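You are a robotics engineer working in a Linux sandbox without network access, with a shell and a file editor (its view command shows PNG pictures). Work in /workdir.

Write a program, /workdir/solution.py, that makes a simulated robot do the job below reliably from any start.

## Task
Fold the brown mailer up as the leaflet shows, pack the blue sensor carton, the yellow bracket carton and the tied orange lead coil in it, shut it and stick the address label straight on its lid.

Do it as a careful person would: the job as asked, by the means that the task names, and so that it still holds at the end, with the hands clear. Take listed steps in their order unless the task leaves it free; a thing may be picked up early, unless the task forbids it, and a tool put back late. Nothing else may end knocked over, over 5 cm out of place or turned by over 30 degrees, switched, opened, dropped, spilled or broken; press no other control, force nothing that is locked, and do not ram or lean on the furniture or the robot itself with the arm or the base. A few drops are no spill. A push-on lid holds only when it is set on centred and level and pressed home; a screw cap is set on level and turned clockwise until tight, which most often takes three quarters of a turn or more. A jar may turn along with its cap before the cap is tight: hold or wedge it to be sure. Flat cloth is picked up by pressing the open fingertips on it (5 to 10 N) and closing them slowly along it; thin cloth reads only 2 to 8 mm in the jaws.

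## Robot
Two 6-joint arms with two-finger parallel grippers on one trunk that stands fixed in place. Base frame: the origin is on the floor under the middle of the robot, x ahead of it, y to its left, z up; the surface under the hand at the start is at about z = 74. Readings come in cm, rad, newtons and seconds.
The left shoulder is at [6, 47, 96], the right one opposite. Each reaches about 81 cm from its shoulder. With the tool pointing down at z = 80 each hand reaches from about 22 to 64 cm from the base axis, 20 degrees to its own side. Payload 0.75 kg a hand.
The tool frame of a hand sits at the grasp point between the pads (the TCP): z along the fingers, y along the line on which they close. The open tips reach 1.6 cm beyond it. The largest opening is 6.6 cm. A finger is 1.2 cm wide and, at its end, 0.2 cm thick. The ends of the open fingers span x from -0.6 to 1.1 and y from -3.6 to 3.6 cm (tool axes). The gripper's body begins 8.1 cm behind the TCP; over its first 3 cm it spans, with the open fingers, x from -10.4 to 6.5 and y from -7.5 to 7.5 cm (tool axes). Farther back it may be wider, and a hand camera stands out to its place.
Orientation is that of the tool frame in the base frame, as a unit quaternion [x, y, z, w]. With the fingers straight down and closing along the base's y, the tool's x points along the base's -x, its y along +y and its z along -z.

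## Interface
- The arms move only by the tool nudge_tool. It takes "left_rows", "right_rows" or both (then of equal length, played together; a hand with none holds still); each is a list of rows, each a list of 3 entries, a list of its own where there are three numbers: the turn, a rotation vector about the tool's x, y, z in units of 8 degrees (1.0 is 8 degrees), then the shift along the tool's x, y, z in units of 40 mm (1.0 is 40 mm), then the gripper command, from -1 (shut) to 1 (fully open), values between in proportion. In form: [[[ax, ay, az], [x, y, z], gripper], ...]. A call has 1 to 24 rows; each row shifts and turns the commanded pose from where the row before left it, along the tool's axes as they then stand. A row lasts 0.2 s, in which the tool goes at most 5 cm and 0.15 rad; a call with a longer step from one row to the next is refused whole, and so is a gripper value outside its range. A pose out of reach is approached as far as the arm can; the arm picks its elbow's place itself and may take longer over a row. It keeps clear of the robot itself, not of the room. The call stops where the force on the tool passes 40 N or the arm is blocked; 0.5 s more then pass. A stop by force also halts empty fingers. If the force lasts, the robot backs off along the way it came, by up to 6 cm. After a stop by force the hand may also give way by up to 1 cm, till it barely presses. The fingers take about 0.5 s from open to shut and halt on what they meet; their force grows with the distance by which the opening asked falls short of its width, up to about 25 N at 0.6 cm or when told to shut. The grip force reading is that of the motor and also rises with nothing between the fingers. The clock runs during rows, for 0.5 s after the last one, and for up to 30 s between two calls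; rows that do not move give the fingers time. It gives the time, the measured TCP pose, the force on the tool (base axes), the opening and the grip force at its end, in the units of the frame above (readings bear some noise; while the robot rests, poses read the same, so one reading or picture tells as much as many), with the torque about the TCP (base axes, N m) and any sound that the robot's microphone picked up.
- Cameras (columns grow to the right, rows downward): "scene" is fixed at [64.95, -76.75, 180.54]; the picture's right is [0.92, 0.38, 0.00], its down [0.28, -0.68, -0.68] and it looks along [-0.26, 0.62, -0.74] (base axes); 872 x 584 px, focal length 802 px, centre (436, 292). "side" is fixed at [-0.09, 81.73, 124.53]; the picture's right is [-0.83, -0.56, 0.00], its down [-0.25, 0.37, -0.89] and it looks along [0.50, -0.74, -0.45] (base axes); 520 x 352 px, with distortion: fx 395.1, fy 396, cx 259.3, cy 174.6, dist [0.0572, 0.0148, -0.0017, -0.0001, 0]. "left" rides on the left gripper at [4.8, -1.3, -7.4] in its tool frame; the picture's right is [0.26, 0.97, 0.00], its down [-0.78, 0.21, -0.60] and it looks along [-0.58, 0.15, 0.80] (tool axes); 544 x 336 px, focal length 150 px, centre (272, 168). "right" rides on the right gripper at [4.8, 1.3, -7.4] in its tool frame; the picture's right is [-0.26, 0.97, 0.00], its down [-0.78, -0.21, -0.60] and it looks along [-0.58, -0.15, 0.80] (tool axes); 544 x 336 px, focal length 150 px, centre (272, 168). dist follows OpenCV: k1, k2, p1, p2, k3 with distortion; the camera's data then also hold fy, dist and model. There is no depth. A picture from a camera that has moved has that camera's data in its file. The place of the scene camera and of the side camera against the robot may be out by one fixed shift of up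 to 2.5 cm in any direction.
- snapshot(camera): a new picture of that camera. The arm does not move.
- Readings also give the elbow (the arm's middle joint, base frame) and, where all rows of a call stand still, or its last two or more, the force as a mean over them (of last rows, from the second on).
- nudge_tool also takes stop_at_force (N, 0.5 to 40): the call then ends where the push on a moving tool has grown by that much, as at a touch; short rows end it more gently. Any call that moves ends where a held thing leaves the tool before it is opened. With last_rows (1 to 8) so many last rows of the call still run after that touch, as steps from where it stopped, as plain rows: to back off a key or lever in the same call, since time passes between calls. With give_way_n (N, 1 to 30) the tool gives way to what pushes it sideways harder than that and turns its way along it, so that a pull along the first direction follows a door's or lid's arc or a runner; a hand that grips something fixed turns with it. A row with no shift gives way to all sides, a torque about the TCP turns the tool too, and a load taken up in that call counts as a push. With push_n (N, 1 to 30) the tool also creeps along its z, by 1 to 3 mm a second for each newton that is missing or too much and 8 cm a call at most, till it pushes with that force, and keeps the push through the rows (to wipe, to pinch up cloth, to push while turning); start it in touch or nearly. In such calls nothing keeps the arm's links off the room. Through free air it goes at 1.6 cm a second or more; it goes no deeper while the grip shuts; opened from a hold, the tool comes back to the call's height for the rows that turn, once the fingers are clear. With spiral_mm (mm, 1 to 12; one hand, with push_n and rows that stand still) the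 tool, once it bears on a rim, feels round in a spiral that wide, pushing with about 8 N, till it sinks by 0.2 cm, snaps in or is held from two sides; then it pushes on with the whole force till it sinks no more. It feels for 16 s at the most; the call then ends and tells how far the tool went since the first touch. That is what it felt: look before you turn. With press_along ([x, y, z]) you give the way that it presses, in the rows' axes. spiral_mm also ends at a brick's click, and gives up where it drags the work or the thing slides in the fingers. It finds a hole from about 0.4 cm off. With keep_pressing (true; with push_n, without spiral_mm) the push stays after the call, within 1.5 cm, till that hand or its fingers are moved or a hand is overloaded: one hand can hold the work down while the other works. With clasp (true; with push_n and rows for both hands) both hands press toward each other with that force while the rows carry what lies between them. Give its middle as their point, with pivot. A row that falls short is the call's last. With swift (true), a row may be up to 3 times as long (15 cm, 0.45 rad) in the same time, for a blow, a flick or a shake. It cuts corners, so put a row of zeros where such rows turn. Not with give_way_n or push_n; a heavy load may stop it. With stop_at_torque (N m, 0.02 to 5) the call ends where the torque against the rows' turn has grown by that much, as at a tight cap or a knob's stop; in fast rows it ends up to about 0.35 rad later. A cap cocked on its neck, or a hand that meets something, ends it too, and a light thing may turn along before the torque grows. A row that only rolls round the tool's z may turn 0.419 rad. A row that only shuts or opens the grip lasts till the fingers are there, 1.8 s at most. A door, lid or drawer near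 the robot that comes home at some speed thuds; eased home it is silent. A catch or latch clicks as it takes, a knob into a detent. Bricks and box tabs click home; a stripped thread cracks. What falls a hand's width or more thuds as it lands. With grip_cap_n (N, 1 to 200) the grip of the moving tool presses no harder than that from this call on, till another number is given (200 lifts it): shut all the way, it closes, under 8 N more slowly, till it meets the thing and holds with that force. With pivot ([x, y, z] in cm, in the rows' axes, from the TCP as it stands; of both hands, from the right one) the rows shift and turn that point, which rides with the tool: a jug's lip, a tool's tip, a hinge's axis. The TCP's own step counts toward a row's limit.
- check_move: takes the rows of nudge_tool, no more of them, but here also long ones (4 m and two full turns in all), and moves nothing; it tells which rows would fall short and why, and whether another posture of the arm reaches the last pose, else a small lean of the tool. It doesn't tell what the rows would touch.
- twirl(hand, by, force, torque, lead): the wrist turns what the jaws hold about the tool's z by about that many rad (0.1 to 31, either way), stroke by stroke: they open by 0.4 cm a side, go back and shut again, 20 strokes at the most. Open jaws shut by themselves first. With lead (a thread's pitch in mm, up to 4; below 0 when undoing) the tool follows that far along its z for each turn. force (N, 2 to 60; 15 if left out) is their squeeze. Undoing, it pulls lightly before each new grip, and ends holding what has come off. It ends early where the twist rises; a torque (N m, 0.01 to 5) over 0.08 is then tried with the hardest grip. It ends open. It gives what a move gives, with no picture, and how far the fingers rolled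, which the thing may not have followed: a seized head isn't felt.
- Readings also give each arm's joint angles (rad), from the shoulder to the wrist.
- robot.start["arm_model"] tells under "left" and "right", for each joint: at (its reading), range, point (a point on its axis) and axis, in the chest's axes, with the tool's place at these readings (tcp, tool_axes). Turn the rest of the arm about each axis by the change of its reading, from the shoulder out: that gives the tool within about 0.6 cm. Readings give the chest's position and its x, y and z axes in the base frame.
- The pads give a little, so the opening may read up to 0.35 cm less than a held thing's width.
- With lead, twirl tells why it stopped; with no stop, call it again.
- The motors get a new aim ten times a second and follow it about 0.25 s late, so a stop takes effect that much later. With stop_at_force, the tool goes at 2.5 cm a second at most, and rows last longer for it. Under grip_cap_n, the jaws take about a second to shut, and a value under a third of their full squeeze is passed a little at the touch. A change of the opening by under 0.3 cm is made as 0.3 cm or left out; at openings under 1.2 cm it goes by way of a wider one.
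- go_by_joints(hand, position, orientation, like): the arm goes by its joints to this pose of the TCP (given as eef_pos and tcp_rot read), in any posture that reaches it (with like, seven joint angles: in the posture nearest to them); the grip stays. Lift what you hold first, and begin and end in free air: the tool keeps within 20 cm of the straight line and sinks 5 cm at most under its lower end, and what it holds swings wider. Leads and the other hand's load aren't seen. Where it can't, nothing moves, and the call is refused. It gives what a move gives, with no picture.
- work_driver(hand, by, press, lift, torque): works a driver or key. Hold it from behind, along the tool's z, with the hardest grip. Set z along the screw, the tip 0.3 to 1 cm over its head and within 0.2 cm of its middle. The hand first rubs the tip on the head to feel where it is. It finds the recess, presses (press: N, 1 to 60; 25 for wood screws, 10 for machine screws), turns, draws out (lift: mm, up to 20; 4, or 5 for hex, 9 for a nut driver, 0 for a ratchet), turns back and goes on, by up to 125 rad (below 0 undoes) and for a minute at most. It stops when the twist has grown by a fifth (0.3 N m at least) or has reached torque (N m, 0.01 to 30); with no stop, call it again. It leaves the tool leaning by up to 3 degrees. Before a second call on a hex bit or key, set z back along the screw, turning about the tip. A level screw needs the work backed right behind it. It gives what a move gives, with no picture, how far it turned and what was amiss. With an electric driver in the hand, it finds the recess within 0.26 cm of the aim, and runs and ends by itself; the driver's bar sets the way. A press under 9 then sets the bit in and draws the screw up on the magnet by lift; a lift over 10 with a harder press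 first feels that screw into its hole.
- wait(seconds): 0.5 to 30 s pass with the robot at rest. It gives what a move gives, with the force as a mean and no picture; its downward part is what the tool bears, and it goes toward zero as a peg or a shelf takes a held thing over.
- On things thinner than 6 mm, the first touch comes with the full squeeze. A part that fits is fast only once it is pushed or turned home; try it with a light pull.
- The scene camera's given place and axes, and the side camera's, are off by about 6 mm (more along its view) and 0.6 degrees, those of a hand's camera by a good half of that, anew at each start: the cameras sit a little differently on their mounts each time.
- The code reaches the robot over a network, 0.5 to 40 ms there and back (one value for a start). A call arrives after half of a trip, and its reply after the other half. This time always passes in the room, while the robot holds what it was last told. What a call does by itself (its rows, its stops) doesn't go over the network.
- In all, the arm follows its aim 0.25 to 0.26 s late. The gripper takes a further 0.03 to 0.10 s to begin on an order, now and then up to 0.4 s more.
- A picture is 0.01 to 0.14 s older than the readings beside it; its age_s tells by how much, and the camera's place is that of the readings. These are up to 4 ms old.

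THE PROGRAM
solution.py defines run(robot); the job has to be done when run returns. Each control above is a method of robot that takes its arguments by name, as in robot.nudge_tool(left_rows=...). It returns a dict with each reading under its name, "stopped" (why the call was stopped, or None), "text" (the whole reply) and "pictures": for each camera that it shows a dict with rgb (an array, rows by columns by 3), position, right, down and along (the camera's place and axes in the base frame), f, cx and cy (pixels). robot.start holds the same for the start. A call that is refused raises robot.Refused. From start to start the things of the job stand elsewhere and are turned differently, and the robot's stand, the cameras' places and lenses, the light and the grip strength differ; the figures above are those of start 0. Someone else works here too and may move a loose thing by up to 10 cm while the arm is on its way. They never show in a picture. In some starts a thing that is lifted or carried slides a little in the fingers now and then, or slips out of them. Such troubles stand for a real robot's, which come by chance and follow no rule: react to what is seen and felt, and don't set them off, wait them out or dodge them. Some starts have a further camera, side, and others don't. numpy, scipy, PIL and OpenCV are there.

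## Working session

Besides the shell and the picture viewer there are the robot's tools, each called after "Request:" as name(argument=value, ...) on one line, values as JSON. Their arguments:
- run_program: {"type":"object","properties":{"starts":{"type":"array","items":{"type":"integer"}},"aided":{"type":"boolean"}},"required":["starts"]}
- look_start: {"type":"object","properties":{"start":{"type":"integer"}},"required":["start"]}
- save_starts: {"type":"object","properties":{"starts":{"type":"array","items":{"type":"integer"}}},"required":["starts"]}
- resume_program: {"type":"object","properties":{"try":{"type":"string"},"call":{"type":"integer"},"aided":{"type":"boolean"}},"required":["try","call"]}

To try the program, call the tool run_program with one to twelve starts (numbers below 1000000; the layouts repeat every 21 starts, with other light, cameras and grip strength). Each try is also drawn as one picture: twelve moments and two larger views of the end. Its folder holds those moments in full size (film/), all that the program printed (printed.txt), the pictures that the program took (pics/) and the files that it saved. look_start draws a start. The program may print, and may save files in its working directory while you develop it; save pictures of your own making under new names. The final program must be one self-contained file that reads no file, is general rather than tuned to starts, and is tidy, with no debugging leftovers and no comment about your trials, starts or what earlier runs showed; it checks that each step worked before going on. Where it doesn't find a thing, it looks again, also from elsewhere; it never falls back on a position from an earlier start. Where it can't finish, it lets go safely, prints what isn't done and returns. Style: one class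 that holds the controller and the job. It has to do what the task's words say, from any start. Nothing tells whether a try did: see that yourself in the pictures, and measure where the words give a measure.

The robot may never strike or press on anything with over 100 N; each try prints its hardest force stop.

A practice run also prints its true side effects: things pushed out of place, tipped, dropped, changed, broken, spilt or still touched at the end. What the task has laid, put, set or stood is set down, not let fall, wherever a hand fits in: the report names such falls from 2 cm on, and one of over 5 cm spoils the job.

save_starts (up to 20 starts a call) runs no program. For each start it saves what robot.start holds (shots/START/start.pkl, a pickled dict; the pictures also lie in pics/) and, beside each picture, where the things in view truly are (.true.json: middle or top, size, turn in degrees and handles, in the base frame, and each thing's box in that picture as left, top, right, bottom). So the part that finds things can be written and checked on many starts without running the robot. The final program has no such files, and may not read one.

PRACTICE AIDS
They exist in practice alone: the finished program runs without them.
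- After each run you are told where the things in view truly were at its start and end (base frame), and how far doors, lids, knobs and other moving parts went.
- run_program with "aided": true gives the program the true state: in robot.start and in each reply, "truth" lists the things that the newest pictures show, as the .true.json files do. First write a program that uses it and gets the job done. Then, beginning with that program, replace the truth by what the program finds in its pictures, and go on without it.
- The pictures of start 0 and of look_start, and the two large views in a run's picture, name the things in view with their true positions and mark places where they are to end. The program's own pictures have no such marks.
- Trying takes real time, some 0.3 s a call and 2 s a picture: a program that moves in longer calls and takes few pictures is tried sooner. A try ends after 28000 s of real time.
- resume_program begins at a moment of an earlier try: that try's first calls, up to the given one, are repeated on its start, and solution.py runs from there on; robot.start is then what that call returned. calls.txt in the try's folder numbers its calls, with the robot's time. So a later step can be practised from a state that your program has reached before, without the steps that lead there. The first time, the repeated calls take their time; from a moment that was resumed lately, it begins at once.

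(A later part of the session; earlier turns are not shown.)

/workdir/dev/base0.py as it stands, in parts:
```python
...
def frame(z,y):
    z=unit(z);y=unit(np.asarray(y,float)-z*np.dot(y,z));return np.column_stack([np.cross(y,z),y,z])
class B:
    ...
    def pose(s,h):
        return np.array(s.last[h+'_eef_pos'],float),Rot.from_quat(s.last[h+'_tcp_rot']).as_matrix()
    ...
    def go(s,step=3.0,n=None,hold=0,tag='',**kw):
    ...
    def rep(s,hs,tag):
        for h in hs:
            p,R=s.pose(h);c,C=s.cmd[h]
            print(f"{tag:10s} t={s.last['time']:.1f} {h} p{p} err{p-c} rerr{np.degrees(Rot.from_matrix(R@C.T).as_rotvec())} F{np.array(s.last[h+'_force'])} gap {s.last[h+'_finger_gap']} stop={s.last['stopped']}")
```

```bash
cd /workdir; ls runs/003_start2 runs/003_start2/*/ | tr '\n' ' '; cut -c1-400 runs/003_start2/printed.txt | head -60; cat runs/003_start2/calls.txt | cut -c1-150 | head -8
```

```text
runs/003_start2: calls.txt film film.png pics printed.txt solution.py  runs/003_start2/film/: 00_0s.png 01_5s.png 02_5s.png 03_10s.png 04_12s.png 05_12s.png 06_18s.png 07_18s.png 08_22s.png 09_25s.png 10_25s.png 11_26s.png  runs/003_start2/pics/: 000_left.json 000_left.png 000_right.json 000_right.png 000_scene.json 000_scene.png 000_side.json 000_side.png 015_right.json 015_right.png 017_right.json 017_right.png 018_scene.json 018_scene.png 027_right.json 027_right.png 028_scene.json 028_scene.png 030_scene.json 030_scene.png a          t=1.6 right p[ 30.38 -11.72  88.27] err[0.38 0.28 0.27] rerr[ 0.57 -0.34  0.23] F[1.2 1.  0.8] gap 6.6 stop=None
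time: 1.6
left_eef_pos: [32.51, 26.4, 105.32]
left_tcp_rot: [0.0, 1.0, 0.006, -0.008]
left_force: [0.6, 0.0, 0.1]
left_ft_torque: [0.02, 0.01, 0.02]
left_finger_gap: 6.6
left_finger_force: 0.1
left_joint angles: [0.661, -0.065, 0.0, 1.669, 0.0, 1.557, 0.66]
left_elbow: [9.2, 44.5, 126.32]
right_eef_pos: [30.38, -11.72, 88.27]
right_tcp_rot: [-0.002, 1.0, 0.005, 0.003]
right_force: [1.2, 1.0, 0.8]
right_ft_torque: [-0.05, 0.01, 0.08]
right_finger_gap: 6.6
right_finger_force: 0.1
right_joint angles: [0.967, 0.356, 0.0, 1.693, 0.0, 1.082, 0.962]
right_elbow: [15.09, -33.79, 122.11]
right joints allow a turn about the tool's z of: [2.094, -4.014]
chest position: [-0.0, 0.02, 96.0]
chest axes: [[1.0, 0.0, 0.0], [0.0, 1.0, 0.0], [0.0, 0.0, 1.0]]
dict_keys(['stopped', 'text', 'time', 'left_eef_pos', 'left_tcp_rot', 'left_force', 'left_ft_torque', 'left_finger_gap', 'left_finger_force', 'left_joint angles', 'left_elbow', 'right_eef_pos', 'right_tcp_rot', 'right_force', 'right_ft_torque', 'right_finger_gap', 'right_finger_force', 'right_joint angles', 'right_elbow', "right joints allow a turn about the tool's z of", 'chest position', 'chest 
[{'name': 'brown mailer', 'centre': [28.4, -0.5, 74.1], 'size': [18.6, 11.3, 0.3], 'yaw': -95.0, 'tilt': 0, 'foot_top_z': [74.0, 74.3]}, {'name': 'blue sensor carton', 'centre': [46.9, 26.8, 74.9], 'size': [7.4, 3.6, 1.8], 'yaw': 80.0, 'tilt': 0, 'foot_top_z': [74.0, 75.8]}, {'name': 'brown mailer inside', 'top': [28.8, -0.5, 74.3], 'size': [14.2, 8.6], 'yaw': -95.0}, {'name': 'yellow bracket cart
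zero       t=2.5 right p[ 30.37 -11.74  88.22] err[0.37 0.26 0.22] rerr[ 0.57 -0.34  0.23] F[1.1 1.  0.5] gap 6.6 stop=None
zero       t=3.5 right p[ 30.36 -11.74  88.2 ] err[0.36 0.26 0.2 ] rerr[ 0.57 -0.34  0.23] F[0.5 0.4 0.9] gap 6.6 stop=None
zero       t=4.4 right p[ 30.35 -11.75  88.19] err[0.35 0.25 0.19] rerr[ 0.57 -0.34  0.23] F[ 1.9  0.5 -0.5] gap 6.6 stop=None
small      t=5.1 right p[ 30.32 -11.79  88.19] err[0.12 0.21 0.19] rerr[ 0.46 -0.34  0.23] F[ 0.1 -1.9  0.2] gap 6.6 stop=None
small      t=5.9 right p[ 30.32 -11.79  88.19] err[-0.08  0.21  0.19] rerr[ 0.46 -0.34  0.23] F[-1.4 -2.9 -0.1] gap 6.6 stop=None
small      t=6.6 right p[ 30.39 -11.86  88.17] err[-0.21  0.14  0.17] rerr[ 0.34 -0.23  0.23] F[-3.4 -2.7 -0.3] gap 6.6 stop=None
small      t=7.4 right p[ 30.58 -11.87  88.14] err[-0.22  0.13  0.14] rerr[ 0.34 -0.23  0.23] F[-2.4 -3.9 -0.6] gap 6.6 stop=None
smallz     t=8.1 right p[ 30.56 -11.91  88.18] err[-0.24  0.09 -0.02] rerr[ 0.11 -0.11  0.23] F[-2.4 -2.  -0.2] gap 6.6 stop=None
smallz     t=8.8 right p[ 30.52 -11.97  88.21] err[-0.28  0.03 -0.19] rerr[-0.11 -0.    0.23] F[-1.  -1.  -0.8] gap 6.6 stop=None
smallz     t=9.6 right p[ 30.5  -12.01  88.27] err[-0.3  -0.01 -0.33] rerr[-0.34  0.23  0.23] F[-1.2 -1.1 -1.6] gap 6.6 stop=None
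smallz     t=10.3 right p[ 30.52 -12.07  88.29] err[-0.28 -0.07 -0.51] rerr[-0.34  0.34  0.23] F[-1.5 -0.7 -2. ] gap 6.6 stop=None
taken dict_keys(['stopped', 'text', 'taken', 'truth', 'pictures'])
b          t=12.1 right p[30.13 -3.34 82.02] err[ 0.13 -0.34  0.02] rerr[ 0.11 -0.46 -0.11] F[-1.9 -4.7  0.3] gap 0.0 stop=None
touch      t=15.8 right p[30.37 -2.89 75.93] err[0.37 0.11 2.93] rerr[ 0.11 -0.46 -0.11] F[-0.4  0.1  1.6] gap 0.0 stop=stopped in row 15 (right hand): the force on the tool changed by as much as was asked; the commanded pose now lies on the row's line, as far along as the tool got
time: 15.8
left_eef_pos: [32.51, 26.42, 105.32]
left_tcp_rot: [0.0, 1.0, 0.006, -0.008]
left_force: [0.1, -0.2, -0.2]
left_ft_torque: [-0.01, -0.01, 0.02]
left_finger_gap: 6.6
left_finger_force: 0.2
left_joint angles: [0.66, -0.065, 0.0, 1.67, 0.0, 1.557, 0.66]
left_elbow: [9.19, 44.61, 126.3]
right_eef_pos: [30.37, -2.89, 75.93]
right_tcp_rot: [0.001, 1.0, 0.001, 0.004]
right_force: [-0.4, 0.1, 1.6]
right_ft_torque: [0.04, -0.06, 0.02]
right_finger_gap: 0.0
right_finger_force: 21.0
right_joint angles: [1.068, 0.791, 0.0, 1.379, -0.005, 0.965, 1.072]
right_elbow: [18.29, -24.6, 112.8]
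right joints allow a turn about the tool's z of: [1.92, -4.014]
chest position: [-0.0, 0.02, 96.0]
chest axes: [[1.0, 0.0, 0.0], [0.0, 1.0, 0.0], [0.0, 0.0, 1.0]]
stopped in row 15 (right hand): the force on the tool changed by as much as was asked; the commanded pose now lies on the row's line, as far along as the tool got
zero       t=16.7 right p[30.35 -2.92 75.94] err[0.35 0.08 2.94] rerr[ 0.11 -0.46 -0.11] F[ 0.3 -0.1  0.5] gap 0.0 stop=None
zero       t=17.6 right p[30.34 -2.92 75.94] err[0.34 0.08 2.94] rerr[ 0.   -0.46 -0.11] F[ 0.3  0.1 -0.2] gap 0.0 stop=None
1 1.6 s nudge_tool
2 2.5 s nudge_tool
3 3.5 s nudge_tool
4 4.4 s nudge_tool
5 5.1 s nudge_tool
6 5.9 s nudge_tool
7 6.6 s nudge_tool
8 7.4 s nudge_tool
```

View /workdir/runs/003_start2/film.png

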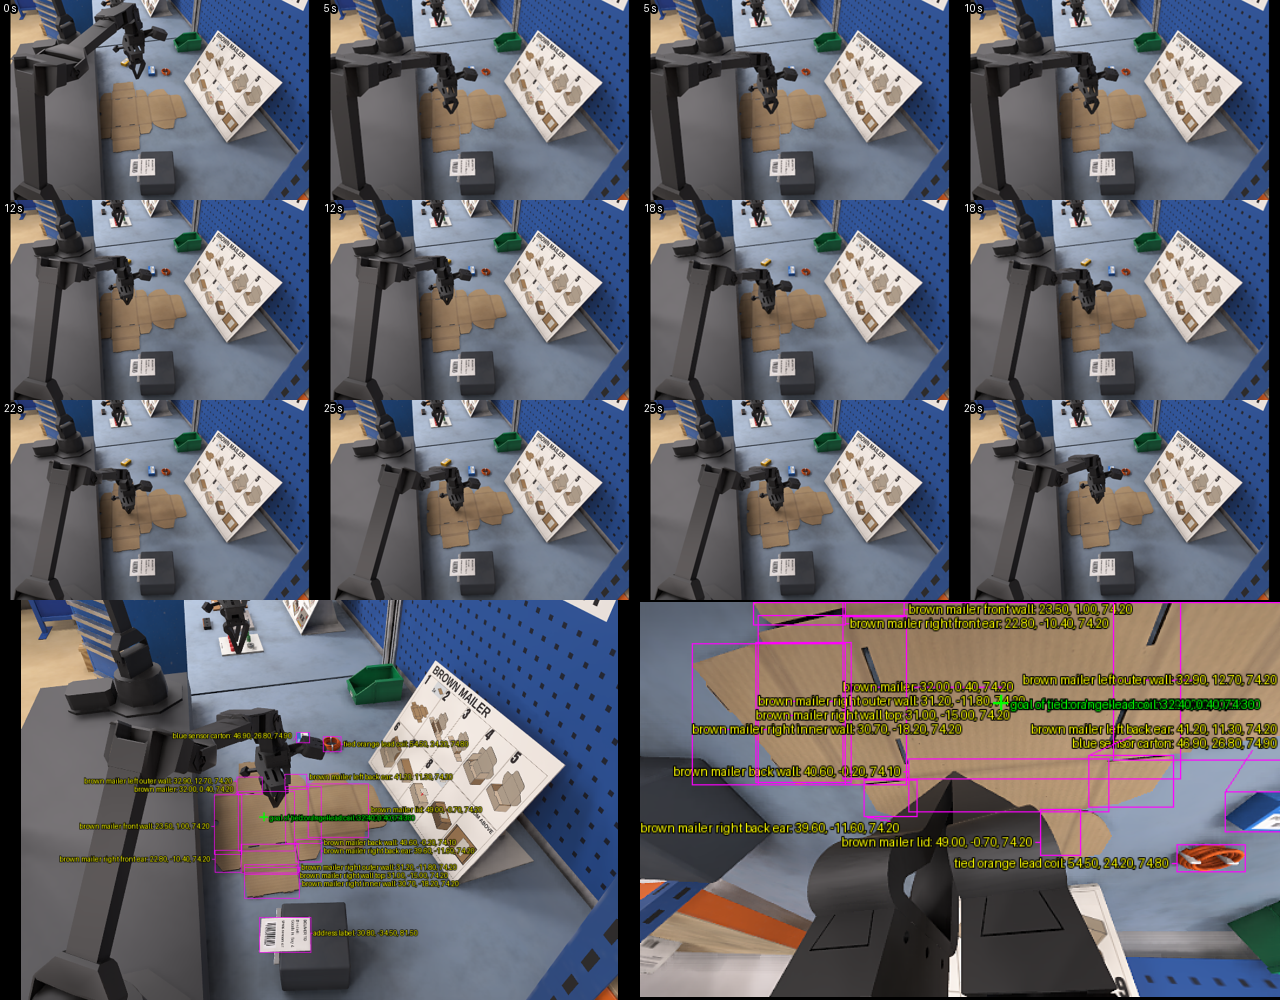

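```bash
cd /workdir/dev; cat > e2.py <<'E'
def run(robot):
    b=B(robot);t0=time.time()
    c=robot.start['pictures']['scene'];a,r,d=c['along'],c['right'],c['down']
    P=c['position']+a*55+d*5
    print(P)
    Rs=[frame(d,r),frame(d,a),frame(d,-r)]
    for R in Rs:
        try:
            b.last=robot.go_by_joints(hand='left',position=list(P),orientation=list(Rot.from_matrix(R).as_quat()))
        except robot.Refused as e:
            print(e);continue
        b.cmd['left']=(P,R);b.rep(['left'],'gbj')
        for g in (1,-1):
            b.go(left=(None,None,g),n=3)
            s=robot.snapshot(camera='scene');print(time.time()-t0)
            robot.snapshot(camera='left')
E
cat base0.py e2.py > ../solution.py
```

```text
(no output)
```

Request:
run_program(starts=[17])

```text
start 17: the program ran to its end; ended at 18 s after 21 calls; force stops 0; side effects: none; picture: runs/004_start17/film.png
truly, at the start (base frame, cm): brown mailer middle [34.4, 3.7, 74.1], turned -70.0 degrees; blue sensor carton middle [29.4, 38.1, 74.9], turned 10.0 degrees; brown mailer inside top [34.8, 3.9, 74.3], turned -70.0 degrees; yellow bracket carton middle [45.1, 34.3, 74.9], turned 33.0 degrees; tied orange lead coil middle [55.9, 27.4, 74.8], turned -127.0 degrees; address label middle [49.5, -32.8, 81.5], turned -90.0 degrees; brown mailer right outer wall middle [38.7, -7.8, 74.1], turned to -0.0 degrees (shut 90.0, open 0.0); brown mailer front wall middle [26.4, 0.8, 74.1], turned to 0.0 degrees (shut 90.0, open 0.0); brown mailer right front ear middle [30.5, -10.0, 74.1], turned to -0.0 degrees (shut 90.0, open 0.0); brown mailer back wall middle [42.4, 6.7, 74.1], turned to -0.0 degrees (shut 90.0, open 0.0); brown mailer right wall top middle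 [39.8, -10.8, 74.1], turned to 0.0 degrees (shut 90.0, open 0.0); brown mailer right back ear middle [46.3, -4.1, 74.1], turned to 0.0 degrees (shut 90.0, open 0.0); brown mailer right inner wall middle [40.9, -13.8, 74.1], turned to 0.0 degrees (shut 90.0, open 0.0); brown mailer left outer wall middle [30.1, 15.2, 74.1], turned to -0.0 degrees (shut 90.0, open 0.0); brown mailer left front ear middle [22.5, 11.6, 74.1], turned to -0.0 degrees (shut 90.0, open 0.0); brown mailer lid middle [50.3, 9.6, 74.1], turned to -0.0 degrees (shut 90.0, open 0.0)
truly, at the end (base frame, cm): brown mailer middle [34.4, 3.7, 74.1], turned -70.0 degrees; blue sensor carton middle [29.4, 38.1, 74.9], turned 10.0 degrees; brown mailer inside top [34.8, 3.9, 74.3], turned -70.0 degrees; yellow bracket carton middle [45.1, 34.3, 74.9], turned 33.0 degrees; tied orange lead coil middle [55.9, 27.4, 74.8], turned -127.0 degrees; address label middle [49.5, -32.8, 81.5], turned -90.0 degrees; brown mailer right outer wall middle [38.7, -7.8, 74.1], turned to -0.0 degrees (shut 90.0, open 0.0); brown mailer front wall middle [26.4, 0.8, 74.1], turned to 0.0 degrees (shut 90.0, open 0.0); brown mailer right front ear middle [30.5, -10.0, 74.1], turned to -0.0 degrees (shut 90.0, open 0.0); brown mailer back wall middle [42.4, 6.7, 74.1], turned to -0.0 degrees (shut 90.0, open 0.0); brown mailer right wall top middle [39.8, -10.8, 74.1], turned to 0.0 degrees (shut 90.0, open 0.0); brown mailer right back ear middle [46.3, -4.1, 74.1], turned to 0.0 degrees (shut 90.0, open 0.0); brown mailer right inner wall middle [40.9, -13.8, 74.1], turned to 0.0 degrees (shut 90.0, open 0.0); brown mailer left outer wall middle [30.1, 15.2, 74.1], turned to -0.0 degrees (shut 90.0, open 0.0); brown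 mailer left front ear middle [22.5, 11.6, 74.1], turned to -0.0 degrees (shut 90.0, open 0.0); brown mailer lid middle [50.3, 9.6, 74.1], turned to -0.0 degrees (shut 90.0, open 0.0)
truly, parts that move: brown mailer right outer wall turns from 90 (shut) to 0 (open) degrees: -0 at the start, -0 to -0 on the way, -0 at the end; brown mailer front wall turns from 90 (shut) to 0 (open) degrees: 0 at the start, 0 to 0 on the way, 0 at the end; brown mailer right front ear turns from 90 (shut) to 0 (open) degrees: -0 at the start, -0 to -0 on the way, -0 at the end; brown mailer back wall turns from 90 (shut) to 0 (open) degrees: -0 at the start, -0 to -0 on the way, -0 at the end; brown mailer right wall top turns from 90 (shut) to 0 (open) degrees: 0 at the start, 0 to 0 on the way, 0 at the end; brown mailer right back ear turns from 90 (shut) to 0 (open) degrees: 0 at the start, 0 to 0 on the way, 0 at the end; brown mailer right inner wall turns from 90 (shut) to 0 (open) degrees: 0 at the start, 0 to 0 on the way, 0 at the end; brown mailer left outer wall turns from 90 (shut) to 0 (open) degrees: -0 at the start, -0 to -0 on the way, -0 at the end
[ 35.48  43.56 101.42]
gbj        t=2.1 left p[ 35.61  43.58 100.77] err[ 0.13  0.02 -0.65] rerr[ 0.13  1.49 -0.05] F[ 2.7 -1.6 -0.7] gap 6.59 stop=None
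           t=3.2 left p[ 35.57  43.61 100.76] err[ 0.09  0.05 -0.66] rerr[ 0.39  1.4  -0.  ] F[ 2.9 -1.5  0.2] gap 6.59 stop=None
3.95841908454895
           t=4.9 left p[ 35.5   43.64 100.79] err[ 0.02  0.08 -0.63] rerr[0.33 1.2  0.27] F[ 1.   0.4 -0.6] gap 0.0 stop=None
7.801098823547363
gbj        t=9.1 left p[ 35.45  43.62 100.79] err[-0.02  0.06 -0.63] rerr[0.47 0.93 0.55] F[ 0.7 -1.9 -0.5] gap 0.0 stop=None
           t=10.7 left p[ 35.44  43.61 100.79] err[-0.04  0.05 -0.63] rerr[0.47 0.93 0.55] F[ 1.9 -1.6 -0.7] gap 6.59 stop=None
15.39048433303833
           t=12.3 left p[ 35.44  43.61 100.79] err[-0.04  0.05 -0.63] rerr[0.47 0.93 0.55] F[ 2.  -0.8  0.1] gap 0.0 stop=None
18.395471811294556
gbj        t=14.3 left p[ 35.44  43.58 100.77] err[-0.04  0.02 -0.65] rerr[ 0.2   1.54 -0.38] F[ 1.4 -0.1 -0.5] gap 0.0 stop=None
           t=15.8 left p[ 35.44  43.58 100.77] err[-0.04  0.02 -0.65] rerr[ 0.32  1.32 -0.03] F[ 1.7 -0.4  0.2] gap 6.59 stop=None
23.90045166015625
           t=17.5 left p[ 35.46  43.57 100.75] err[-0.02  0.01 -0.67] rerr[ 0.3   1.14 -0.02] F[ 2.8 -0.7  0.3] gap 0.0 stop=None
28.00145649909973
```

```bash
cd /workdir; ls runs/*17/pics | tr '\n' ' '; cat runs/*17/printed.txt
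```

```text
000_left.json 000_left.png 000_right.json 000_right.png 000_scene.json 000_scene.png 000_side.json 000_side.png 003_scene.json 003_scene.png 004_left.json 004_left.png 006_scene.json 006_scene.png 007_left.json 007_left.png 011_scene.json 011_scene.png 012_left.json 012_left.png 014_scene.json 014_scene.png 015_left.json 015_left.png 018_scene.json 018_scene.png 019_left.json 019_left.png 021_scene.json 021_scene.png 022_left.json 022_left.png [ 35.48  43.56 101.42]
gbj        t=2.1 left p[ 35.61  43.58 100.77] err[ 0.13  0.02 -0.65] rerr[ 0.13  1.49 -0.05] F[ 2.7 -1.6 -0.7] gap 6.59 stop=None
           t=3.2 left p[ 35.57  43.61 100.76] err[ 0.09  0.05 -0.66] rerr[ 0.39  1.4  -0.  ] F[ 2.9 -1.5  0.2] gap 6.59 stop=None
3.95841908454895
           t=4.9 left p[ 35.5   43.64 100.79] err[ 0.02  0.08 -0.63] rerr[0.33 1.2  0.27] F[ 1.   0.4 -0.6] gap 0.0 stop=None
7.801098823547363
gbj        t=9.1 left p[ 35.45  43.62 100.79] err[-0.02  0.06 -0.63] rerr[0.47 0.93 0.55] F[ 0.7 -1.9 -0.5] gap 0.0 stop=None
           t=10.7 left p[ 35.44  43.61 100.79] err[-0.04  0.05 -0.63] rerr[0.47 0.93 0.55] F[ 1.9 -1.6 -0.7] gap 6.59 stop=None
15.39048433303833
           t=12.3 left p[ 35.44  43.61 100.79] err[-0.04  0.05 -0.63] rerr[0.47 0.93 0.55] F[ 2.  -0.8  0.1] gap 0.0 stop=None
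18.395471811294556
gbj        t=14.3 left p[ 35.44  43.58 100.77] err[-0.04  0.02 -0.65] rerr[ 0.2   1.54 -0.38] F[ 1.4 -0.1 -0.5] gap 0.0 stop=None
           t=15.8 left p[ 35.44  43.58 100.77] err[-0.04  0.02 -0.65] rerr[ 0.32  1.32 -0.03] F[ 1.7 -0.4  0.2] gap 6.59 stop=None
23.90045166015625
           t=17.5 left p[ 35.46  43.57 100.75] err[-0.02  0.01 -0.67] rerr[ 0.3   1.14 -0.02] F[ 2.8 -0.7  0.3] gap 0.0 stop=None
28.00145649909973
```

```bash
cd /workdir; cat > t.py <<'E'
import cv2,numpy as np
d='runs/004_start17/pics/'
ims=[cv2.imread(d+f'{n:03d}_scene.png')[60:440,240:640] for n in (3,6,11,14,18,21)]
g=lambda i:(255*(i/255.)**0.55).astype('u1')
cv2.imwrite('v/g.png',cv2.resize(g(np.vstack([np.hstack(ims[0::2]),np.hstack(ims[1::2])])),None,fx=1.3,fy=1.3,interpolation=cv2.INTER_CUBIC))
E
python3 t.py
```

```text
(no output)
```

View /workdir/v/g.png

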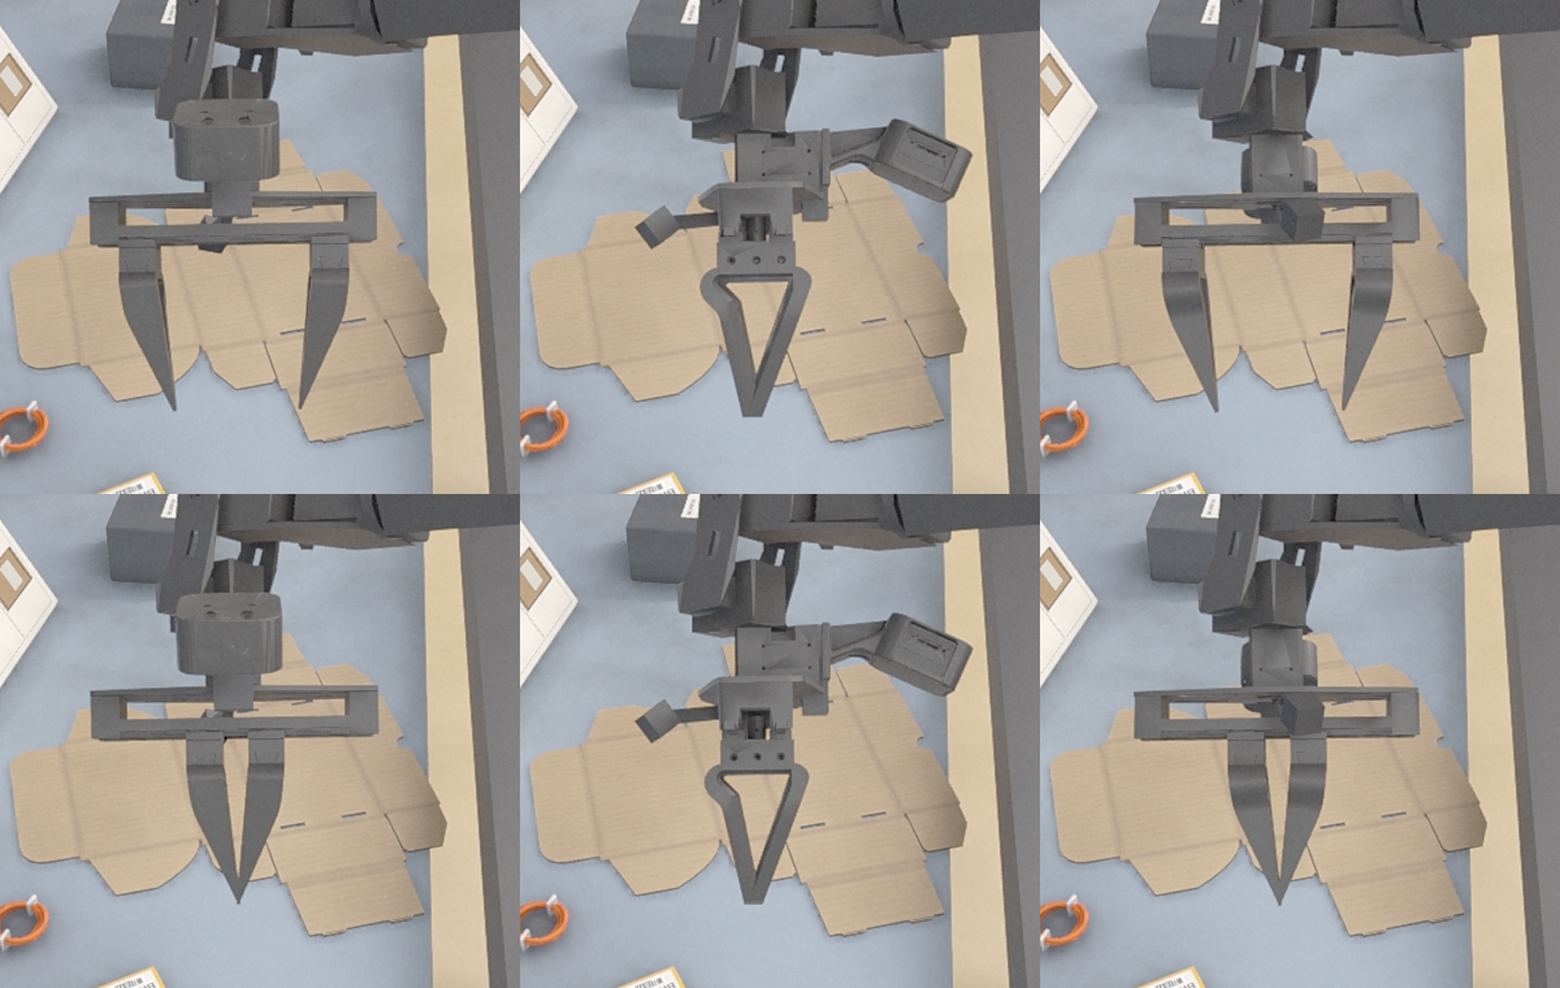

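```bash
cd /workdir/dev; cat > base1.py <<'E'
LOG=open('log.txt','w')
def print(*a):
    LOG.write(' '.join(str(x) for x in a)+'\n');LOG.flush()
def Rz(d):
    return Rot.from_euler('z',d,degrees=True).as_matrix()
class X(B):
    def truth(s,r):
        th={t['name']:t for t in r.get('truth',[])}
        if 'brown mailer' in th:
            m=th['brown mailer'];s.c=np.array([*m['centre'][:2],74.0]);s.Rb=Rz(m['yaw'])
            print('   box',m['centre'],m['yaw'],m['tilt'],{n[13:]:round(t['now']) for n,t in th.items() if abs(t.get('now',0))>1})
    def snap(s,*cams):
        for c in cams or ('scene',):
            r=s.r.snapshot(camera=c);s.truth(r)
    def P(s,p,R,off=(0,0,1.6),g=None):
        Rw=s.Rb@R
        return (s.c+s.Rb@np.array(p,float)-Rw@np.array(off,float),Rw,g)
    def tip(s,h,off=(0,0,1.6)):
        p,R=s.pose(h);return s.Rb.T@(p+R@np.array(off,float)-s.c)
    def rep(s,hs,tag):
        for h in hs:
            p,R=s.pose(h);c,C=s.cmd[h]
            print(f"{tag:8s} t={s.last['time']:.1f} {h[0]} tip{s.tip(h,s.off[h])} err{s.Rb.T@(p-c)} F{s.Rb.T@np.array(s.last[h+'_force'])} gap {s.last[h+'_finger_gap']} {s.last['stopped'] or ''}")
        for l in s.last['text'].split('\n')[19:]:
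            if 'allow a turn' not in l and 'chest' not in l: print('     ',l)
    off={'left':(0,0,1.6),'right':(0,0,1.6)}
    def to(s,h,p,R,g=None,**kw):
        return s.go(**{h:s.P(p,R,s.off[h],g)},**kw)
def lean(az,t):
    a,t=np.radians([az,t]);return np.array([np.cos(a)*np.sin(t),np.sin(a)*np.sin(t),-np.cos(t)])
E
cat > e3.py <<'E'
def run(robot):
    b=X(robot);b.truth(robot.start)
    RR=frame(lean(180,25),[-1,0,0])
    b.to('right',[2,0,8],RR,-1,tag='above')
    b.to('right',[2,0,-0.8],RR,step=1,tag='hold')
    RL=frame(lean(0,35),[-1,0,0]);b.off['left']=(0,3.3,1.6)
    b.to('left',[-23.5,0,6],RL,1,tag='above')
    b.snap('scene','left')
    b.to('left',[-23.5,0,-0.6],RL,step=1,tag='down')
    b.snap('scene','left')
    b.to('left',[-20,0,-0.3],RL,step=.5,tag='slide')
    b.snap('scene','left')
    b.to('left',[-19.7,0,1.5],RL,step=.3,tag='lift')
    b.snap('scene','left')
    b.to('left',[-16,0,3],RL,step=.5,tag='in')
    b.snap('scene','left')
    b.to('left',[-9.5,0,4],RL,step=.5,tag='in')
    b.snap('scene','left')
    b.to('left',[-20,0,4],RL,step=1,tag='out')
    b.snap('scene')
    robot.wait(seconds=10)
    b.snap('scene')
E
cat base0.py base1.py e3.py > ../solution.py
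cat > /workdir/sheet.py <<'E'
import sys,glob,cv2,numpy as np
# sheet.py run cam cols scale [crop x0,y0,x1,y1 | -] [from to]
run,cam,cols,sc=sys.argv[1],sys.argv[2],int(sys.argv[3]),float(sys.argv[4])
d=sorted(glob.glob(f'/workdir/runs/*'))[-1] if run=='last' else glob.glob(f'/workdir/runs/{run}*')[0]
fs=[f for f in sorted(glob.glob(d+'/pics/*.png')) if any(f.endswith('_'+c+'.png') for c in cam.split(','))]
num=lambda f:int(f.split('/')[-1].split('_')[0])
fs.sort(key=num)
if len(sys.argv)>6:
    if ',' in sys.argv[6]: fs=[f for f in fs if num(f) in map(int,sys.argv[6].split(','))]
    else: fs=[f for f in fs if int(sys.argv[6])<=num(f)<=(int(sys.argv[7]) if len(sys.argv)>7 else 1e9)]
else: fs=[f for f in fs if num(f)>0]
ims=[]
for f in fs:
    im=cv2.imread(f)
    if len(sys.argv)>5 and sys.argv[5]!='-':
        x0,y0,x1,y1=map(int,sys.argv[5].split(','));im=im[y0:y1,x0:x1]
    im=cv2.resize(im,None,fx=sc,fy=sc,interpolation=cv2.INTER_AREA if sc<1 else cv2.INTER_CUBIC)
    if ims and im.shape!=ims[0].shape: im=cv2.resize(im,ims[0].shape[1::-1],interpolation=cv2.INTER_AREA)
    im=(255*(im/255.)**0.8).astype('u1')
    cv2.putText(im,f.split('/')[-1][:-4],(3,13),0,.45,(0,255,255),1);ims.append(im)
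while len(ims)%cols: ims.append(ims[0]*0)
cv2.imwrite('/workdir/v/s.png',np.vstack([np.hstack(ims[i:i+cols]) for i in range(0,len(ims),cols)]))
print(d,len(fs))
E
```

```text
(no output)
```

Request:
run_program(starts=[17], aided=true)

```text
start 17: the program ran to its end; ended at 31 s after 24 calls; force stops 1, the hardest at 55 N; side effects: none; picture: runs/005_start17/film.png
truly, at the start (base frame, cm): brown mailer middle [34.4, 3.7, 74.1], turned -70.0 degrees; blue sensor carton middle [29.4, 38.1, 74.9], turned 10.0 degrees; brown mailer inside top [34.8, 3.9, 74.3], turned -70.0 degrees; yellow bracket carton middle [45.1, 34.3, 74.9], turned 33.0 degrees; tied orange lead coil middle [55.9, 27.4, 74.8], turned -127.0 degrees; address label middle [49.5, -32.8, 81.5], turned -90.0 degrees; brown mailer right outer wall middle [38.7, -7.8, 74.1], turned to -0.0 degrees (shut 90.0, open 0.0); brown mailer front wall middle [26.4, 0.8, 74.1], turned to 0.0 degrees (shut 90.0, open 0.0); brown mailer right front ear middle [30.5, -10.0, 74.1], turned to -0.0 degrees (shut 90.0, open 0.0); brown mailer back wall middle [42.4, 6.7, 74.1], turned to -0.0 degrees (shut 90.0, open 0.0); brown mailer right wall top middle [39.8, -10.8, 74.1], turned to 0.0 degrees (shut 90.0, open 0.0); brown mailer right back ear middle [46.3, -4.1, 74.1], turned to 0.0 degrees (shut 90.0, open 0.0); brown mailer right inner wall middle [40.9, -13.8, 74.1], turned to 0.0 degrees (shut 90.0, open 0.0); brown mailer left outer wall middle [30.1, 15.2, 74.1], turned to -0.0 degrees (shut 90.0, open 0.0); brown mailer left front ear middle [22.5, 11.6, 74.1], turned to -0.0 degrees (shut 90.0, open 0.0); brown mailer lid middle [50.3, 9.6, 74.1], turned to -0.0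 degrees (shut 90.0, open 0.0)
truly, at the end (base frame, cm): brown mailer middle [34.4, 3.9, 74.1], turned -70.0 degrees; blue sensor carton middle [29.4, 38.1, 74.9], turned 10.0 degrees; brown mailer inside top [34.8, 4.0, 74.3], turned -70.0 degrees; yellow bracket carton middle [45.1, 34.3, 74.9], turned 33.0 degrees; tied orange lead coil middle [55.9, 27.4, 74.8], turned -127.0 degrees; address label middle [49.5, -32.8, 81.5], turned -90.0 degrees; brown mailer left inner wall middle [28.0, 21.4, 74.2], turned to -0.0 degrees (shut 90.0, open 0.0); brown mailer back wall middle [42.5, 6.8, 74.2], turned to 0.0 degrees (shut 90.0, open 0.0); brown mailer front wall middle [26.5, 0.9, 74.2], turned to 0.0 degrees (shut 90.0, open 0.0); brown mailer left wall top middle [29.1, 18.4, 74.2], turned to -0.0 degrees (shut 90.0, open 0.0); brown mailer right outer wall middle [38.7, -7.6, 74.2], turned to 0.0 degrees (shut 90.0, open 0.0); brown mailer left outer wall middle [30.2, 15.3, 74.2], turned to 0.0 degrees (shut 90.0, open 0.0); brown mailer right back ear middle [46.3, -4.0, 74.2], turned to 0.0 degrees (shut 90.0, open 0.0); brown mailer right front ear middle [30.5, -9.8, 74.2], turned to 0.0 degrees (shut 90.0, open 0.0); brown mailer right wall top middle [39.8, -10.7, 74.2], turned to -0.0 degrees (shut 90.0, open 0.0); brown mailer left back ear middle [38.4, 17.5, 74.2], turned to 0.0 degrees (shut 90.0, open 0.0)
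truly, parts that move: brown mailer right outer wall turns from 90 (shut) to 0 (open) degrees: -0 at the start, -0 to -0 on the way, 0 at the end; brown mailer front wall turns from 90 (shut) to 0 (open) degrees: 0 at the start, 0 to 0 on the way, 0 at the end; brown mailer right front ear turns from 90 (shut) to 0 (open) degrees: -0 at the start, -0 to -0 on the way, 0 at the end; brown mailer back wall turns from 90 (shut) to 0 (open) degrees: -0 at the start, -0 to -0 on the way, 0 at the end; brown mailer right wall top turns from 90 (shut) to 0 (open) degrees: 0 at the start, 0 to 0 on the way, -0 at the end; brown mailer right back ear turns from 90 (shut) to 0 (open) degrees: 0 at the start, 0 to 0 on the way, 0 at the end; brown mailer right inner wall turns from 90 (shut) to 0 (open) degrees: 0 at the start, 0 to 0 on the way, -0 at the end; brown mailer left outer wall turns from 90 (shut) to 0 (open) degrees: -0 at the start, -0 to -0 on the way, 0 at the end
```

```bash
cd /workdir; cat $(ls -d runs/*|tail -1)/log.txt; python3 sheet.py last scene 4 0.9 200,80,620,440
```

```text
   box [34.4, 3.7, 74.1] -70.0 0 {}
above    t=1.8 r tip[1.84 0.1  8.74] err[-0.16  0.08  0.74] F[-0.87  0.53  1.1 ] gap 0.0 
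hold     t=4.1 r tip[1.77 0.09 0.15] err[-0.22  0.08  0.95] F[ 3.74 -3.17  5.9 ] gap 0.0 
above    t=6.8 l tip[-23.19   0.5    6.38] err[0.27 0.44 0.41] F[0.27 0.75 0.4 ] gap 6.59 
   box [34.4, 3.8, 74.1] -70.0 0 {}
   box [34.4, 3.8, 74.1] -70.0 0 {}
down     t=8.8 l tip[-23.29   0.35   0.16] err[0.17 0.32 0.78] F[-15.65  -4.41  29.  ] gap 6.53 
   box [34.4, 3.9, 74.1] -70.0 0 {}
   box [34.4, 3.9, 74.1] -70.0 0 {}
slide    t=9.9 l tip[-23.19   0.3    0.18] err[-3.21  0.28  0.49] F[-2.2  -0.48  5.6 ] gap 6.59 stopped in row 3 (left hand): the force on the tool passed its limit at 55 N (the readings are from after the stop); the commanded pose is now the measured one
      stops so far: 1, the hardest at 55 N
      stopped in row 3 (left hand): the force on the tool passed its limit at 55 N (the readings are from after the stop); the commanded pose is now the measured one
   box [34.4, 3.9, 74.1] -70.0 0 {}
   box [34.4, 3.9, 74.1] -70.0 0 {}
lift     t=12.1 l tip[-23.26   0.29   1.6 ] err[-3.56  0.29  0.1 ] F[ 0.06  1.04 -2.8 ] gap 6.59 
      stops so far: 1, the hardest at 55 N
   box [34.4, 3.9, 74.1] -70.0 0 {}
   box [34.4, 3.9, 74.1] -70.0 0 {}
in       t=14.3 l tip[-19.88   0.19   3.04] err[-3.86  0.19  0.03] F[-1.21 -0.41 -2.8 ] gap 6.59 
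      stops so far: 1, the hardest at 55 N
   box [34.4, 3.9, 74.1] -70.0 0 {}
   box [34.4, 3.9, 74.1] -70.0 0 {}
in       t=17.8 l tip[-13.23   0.43   4.53] err[-3.74  0.41  0.54] F[-2.4  -1.04  1.2 ] gap 6.59 
      stops so far: 1, the hardest at 55 N
   box [34.4, 3.9, 74.1] -70.0 0 {}
   box [34.4, 3.9, 74.1] -70.0 0 {}
out      t=20.6 l tip[-23.17   0.14   4.32] err[-3.18  0.14  0.33] F[ 2.7   1.57 -1.5 ] gap 6.59 
      stops so far: 1, the hardest at 55 N
   box [34.4, 3.9, 74.1] -70.0 0 {}
   box [34.4, 3.9, 74.1] -70.0 0 {}
/workdir/runs/005_start17 8
```

View /workdir/v/s.png

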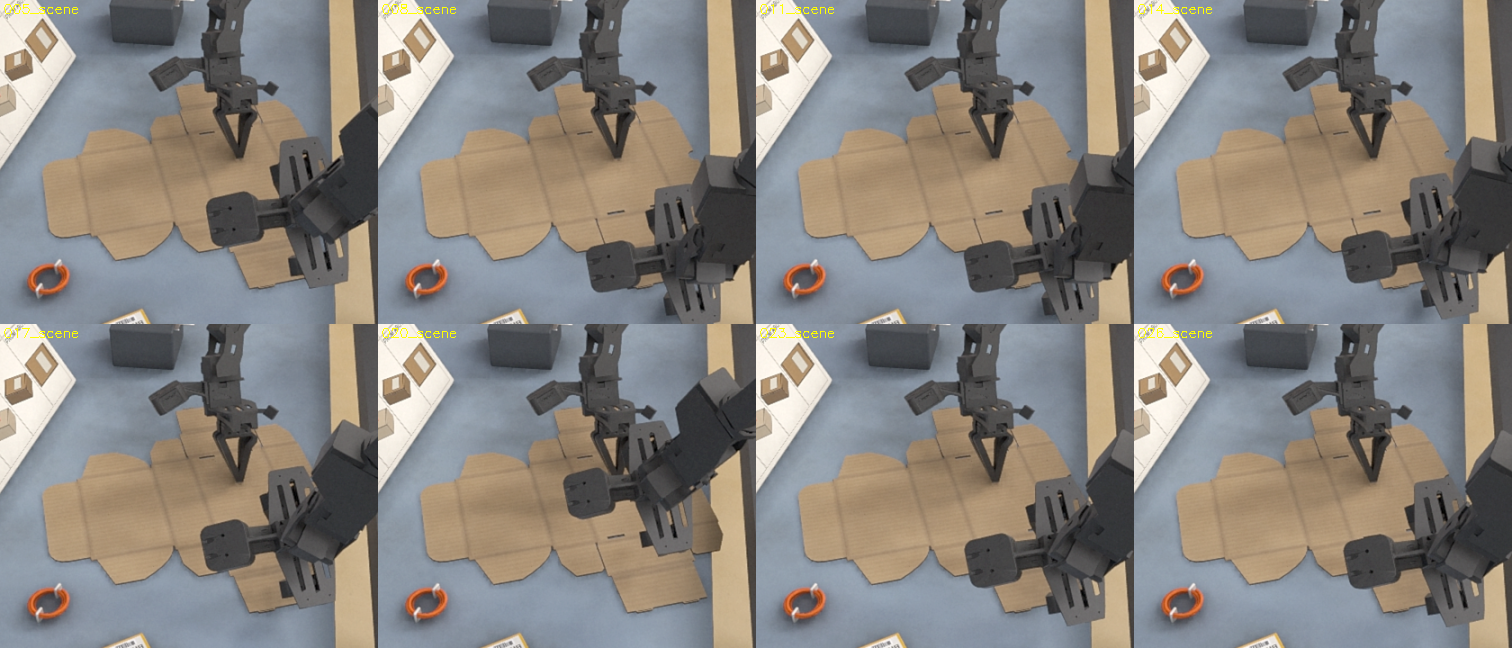

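```bash
cd /workdir/dev; cat >> base1.py <<'E'
class Rec:
    def __init__(s,r):
        s._r=r;s.start=r.start;s.Refused=r.Refused;s._f=open('rec.pkl','wb');s._put('start',{},r.start)
    def _put(s,n,kw,out):
        o={k:v for k,v in out.items() if k!='pictures'}
        pickle.dump((n,kw,o),s._f);s._f.flush()
    def __getattr__(s,n):
        def f(**kw):
            out=getattr(s._r,n)(**kw);s._put(n,kw,out);return out
        return f
E
cat > e3.py <<'E'
def run(robot):
    robot=Rec(robot)
    b=X(robot);b.truth(robot.start)
    RR=frame(lean(180,25),[-1,0,0])
    b.to('right',[2,0,8],RR,-1,tag='above')
    b.to('right',[2,0,-1.0],RR,step=1,tag='hold')
    RL=frame(lean(0,35),[-1,0,0]);b.off['left']=(0,3.3,1.6)
    b.to('left',[-23.5,0,6],RL,1,tag='above')
    b.to('left',[-23.5,0,0.6],RL,step=1,tag='down')
    dn=list((b.Rb@RL).T@[0,0,-1])
    b.go(left=(None,),n=6,push_n=1.5,press_along=dn,tag='touch')
    b.snap('left')
    for u in (-22.5,-21.5,-20.7):
        b.to('left',[u,0,0.6],RL,step=.2,push_n=1.5,press_along=dn,tag='slide')
        b.snap('left')
    b.to('left',[-20.5,0,2.0],RL,step=.3,tag='lift')
    b.snap('left')
    b.to('left',[-16,0,3.5],RL,step=.5,tag='in')
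    b.snap('scene','left')
    b.to('left',[-9.5,0,4.5],RL,step=.5,tag='in')
    b.snap('scene','left')
    b.to('left',[-20,0,4.5],RL,step=1,tag='out')
    b.snap('scene','left')
    robot.wait(seconds=10)
    b.snap('left')
E
cat base0.py base1.py e3.py > ../solution.py
```

```text
(no output)
```

Request:
run_program(starts=[17], aided=true)

```text
start 17: the program ran to its end; ended at 36 s after 25 calls; force stops 0; side effects: pk box is still touched; picture: runs/006_start17/film.png
truly, at the start (base frame, cm): brown mailer middle [34.4, 3.7, 74.1], turned -70.0 degrees; blue sensor carton middle [29.4, 38.1, 74.9], turned 10.0 degrees; brown mailer inside top [34.8, 3.9, 74.3], turned -70.0 degrees; yellow bracket carton middle [45.1, 34.3, 74.9], turned 33.0 degrees; tied orange lead coil middle [55.9, 27.4, 74.8], turned -127.0 degrees; address label middle [49.5, -32.8, 81.5], turned -90.0 degrees; brown mailer right outer wall middle [38.7, -7.8, 74.1], turned to -0.0 degrees (shut 90.0, open 0.0); brown mailer front wall middle [26.4, 0.8, 74.1], turned to 0.0 degrees (shut 90.0, open 0.0); brown mailer right front ear middle [30.5, -10.0, 74.1], turned to -0.0 degrees (shut 90.0, open 0.0); brown mailer back wall middle [42.4, 6.7, 74.1], turned to -0.0 degrees (shut 90.0, open 0.0); brown mailer right wall top middle [39.8, -10.8, 74.1], turned to 0.0 degrees (shut 90.0, open 0.0); brown mailer right back ear middle [46.3, -4.1, 74.1], turned to 0.0 degrees (shut 90.0, open 0.0); brown mailer right inner wall middle [40.9, -13.8, 74.1], turned to 0.0 degrees (shut 90.0, open 0.0); brown mailer left outer wall middle [30.1, 15.2, 74.1], turned to -0.0 degrees (shut 90.0, open 0.0); brown mailer left front ear middle [22.5, 11.6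, 74.1], turned to -0.0 degrees (shut 90.0, open 0.0); brown mailer lid middle [50.3, 9.6, 74.1], turned to -0.0 degrees (shut 90.0, open 0.0)
truly, at the end (base frame, cm): brown mailer middle [34.6, 4.0, 74.1], turned -70.0 degrees; blue sensor carton middle [29.4, 38.1, 74.9], turned 10.0 degrees; brown mailer inside top [35.0, 4.2, 74.3], turned -70.0 degrees; yellow bracket carton middle [45.1, 34.3, 74.9], turned 33.0 degrees; tied orange lead coil middle [55.9, 27.4, 74.8], turned -127.0 degrees; address label middle [49.5, -32.8, 81.5], turned -90.0 degrees; brown mailer left inner wall middle [28.1, 21.5, 74.2], turned to -0.0 degrees (shut 90.0, open 0.0); brown mailer left wall top middle [29.2, 18.6, 74.2], turned to -0.0 degrees (shut 90.0, open 0.0); brown mailer left outer wall middle [30.4, 15.5, 74.1], turned to 0.0 degrees (shut 90.0, open 0.0); brown mailer front wall middle [26.6, 1.1, 74.2], turned to 0.0 degrees (shut 90.0, open 0.0); brown mailer back wall middle [42.6, 7.0, 74.1], turned to 0.0 degrees (shut 90.0, open 0.0); brown mailer right outer wall middle [38.8, -7.5, 74.1], turned to 0.0 degrees (shut 90.0, open 0.0); brown mailer right front ear middle [30.7, -9.7, 74.2], turned to 0.0 degrees (shut 90.0, open 0.0); brown mailer left back ear middle [38.5, 17.7, 74.2], turned to 0.0 degrees (shut 90.0, open 0.0); brown mailer right back ear middle [46.5, -3.8, 74.1], turned to 0.0 degrees (shut 90.0, open 0.0); brown mailer left front ear middle [22.7, 11.9, 74.2], turned to 0.0 degrees (shut 90.0, open 0.0)
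truly, parts that move: brown mailer right outer wall turns from 90 (shut) to 0 (open) degrees: -0 at the start, -0 to -0 on the way, 0 at the end; brown mailer front wall turns from 90 (shut) to 0 (open) degrees: 0 at the start, 0 to 0 on the way, 0 at the end; brown mailer right front ear turns from 90 (shut) to 0 (open) degrees: -0 at the start, -0 to -0 on the way, 0 at the end; brown mailer back wall turns from 90 (shut) to 0 (open) degrees: -0 at the start, -0 to -0 on the way, 0 at the end; brown mailer right wall top turns from 90 (shut) to 0 (open) degrees: 0 at the start, 0 to 0 on the way, -0 at the end; brown mailer right back ear turns from 90 (shut) to 0 (open) degrees: 0 at the start, 0 to 0 on the way, 0 at the end; brown mailer right inner wall turns from 90 (shut) to 0 (open) degrees: 0 at the start, 0 to 0 on the way, -0 at the end; brown mailer left outer wall turns from 90 (shut) to 0 (open) degrees: -0 at the start, -0 to -0 on the way, 0 at the end
```

```bash
cd /workdir; cat $(ls -d runs/*|tail -1)/log.txt; python3 sheet.py last left 3 0.9 -
```

```text
   box [34.4, 3.7, 74.1] -70.0 0 {}
above    t=1.8 r tip[1.81 0.08 8.74] err[-0.19  0.07  0.74] F[-1.    0.47  1.  ] gap 0.0 
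hold     t=4.2 r tip[ 1.65 -0.01  0.14] err[-0.33 -0.02  1.13] F[ 5.76 -5.82  9.6 ] gap 0.0 
above    t=6.8 l tip[-23.19   0.54   6.42] err[0.29 0.48 0.44] F[0.31 0.85 0.5 ] gap 6.59 
down     t=8.7 l tip[-23.2    0.52   0.92] err[0.28 0.49 0.33] F[-0.59  0.43  2.3 ] gap 6.59 
touch    t=10.5 l tip[-23.24   0.57   0.58] err[ 0.25  0.55 -0.01] F[-0.73  0.05  1.6 ] gap 6.59 
   box [34.5, 3.9, 74.1] -70.0 0 {}
slide    t=12.0 l tip[-22.89   0.34   0.18] err[-0.39  0.34 -0.42] F[-11.87  -3.66  17.3 ] gap 6.59 
   box [34.5, 3.9, 74.1] -70.0 0 {}
slide    t=13.6 l tip[-21.77   0.35   0.63] err[-0.26  0.33  0.03] F[-1.58  0.04  0.8 ] gap 6.59 
   box [34.5, 3.9, 74.1] -70.0 0 {}
slide    t=15.2 l tip[-20.84   0.42   0.51] err[-0.15  0.39 -0.08] F[-1.86 -1.02  1.8 ] gap 6.59 
   box [34.6, 4.0, 74.1] -70.0 0 {}
lift     t=16.8 l tip[-20.82   0.2    1.35] err[-0.29  0.19 -0.67] F[-0.52  0.62 -2.9 ] gap 6.59 
   box [34.6, 4.0, 74.1] -70.0 0 {}
in       t=19.4 l tip[-16.31   0.46   3.08] err[-0.29  0.44 -0.43] F[-2.76 -0.27  0.3 ] gap 6.59 
   box [34.6, 4.0, 74.1] -70.0 0 {}
   box [34.6, 4.0, 74.1] -70.0 0 {}
in       t=22.8 l tip[-9.81  0.42  4.13] err[-0.3   0.4  -0.37] F[-3.64 -1.23  0.5 ] gap 6.59 
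   box [34.6, 4.0, 74.1] -70.0 0 {}
   box [34.6, 4.0, 74.1] -70.0 0 {}
out      t=25.7 l tip[-19.72   0.2    3.95] err[ 0.29  0.17 -0.56] F[ 2.79  1.54 -0.4 ] gap 6.59 
   box [34.6, 4.0, 74.1] -70.0 0 {}
   box [34.6, 4.0, 74.1] -70.0 0 {}
   box [34.6, 4.0, 74.1] -70.0 0 {}
/workdir/runs/006_start17 9
```

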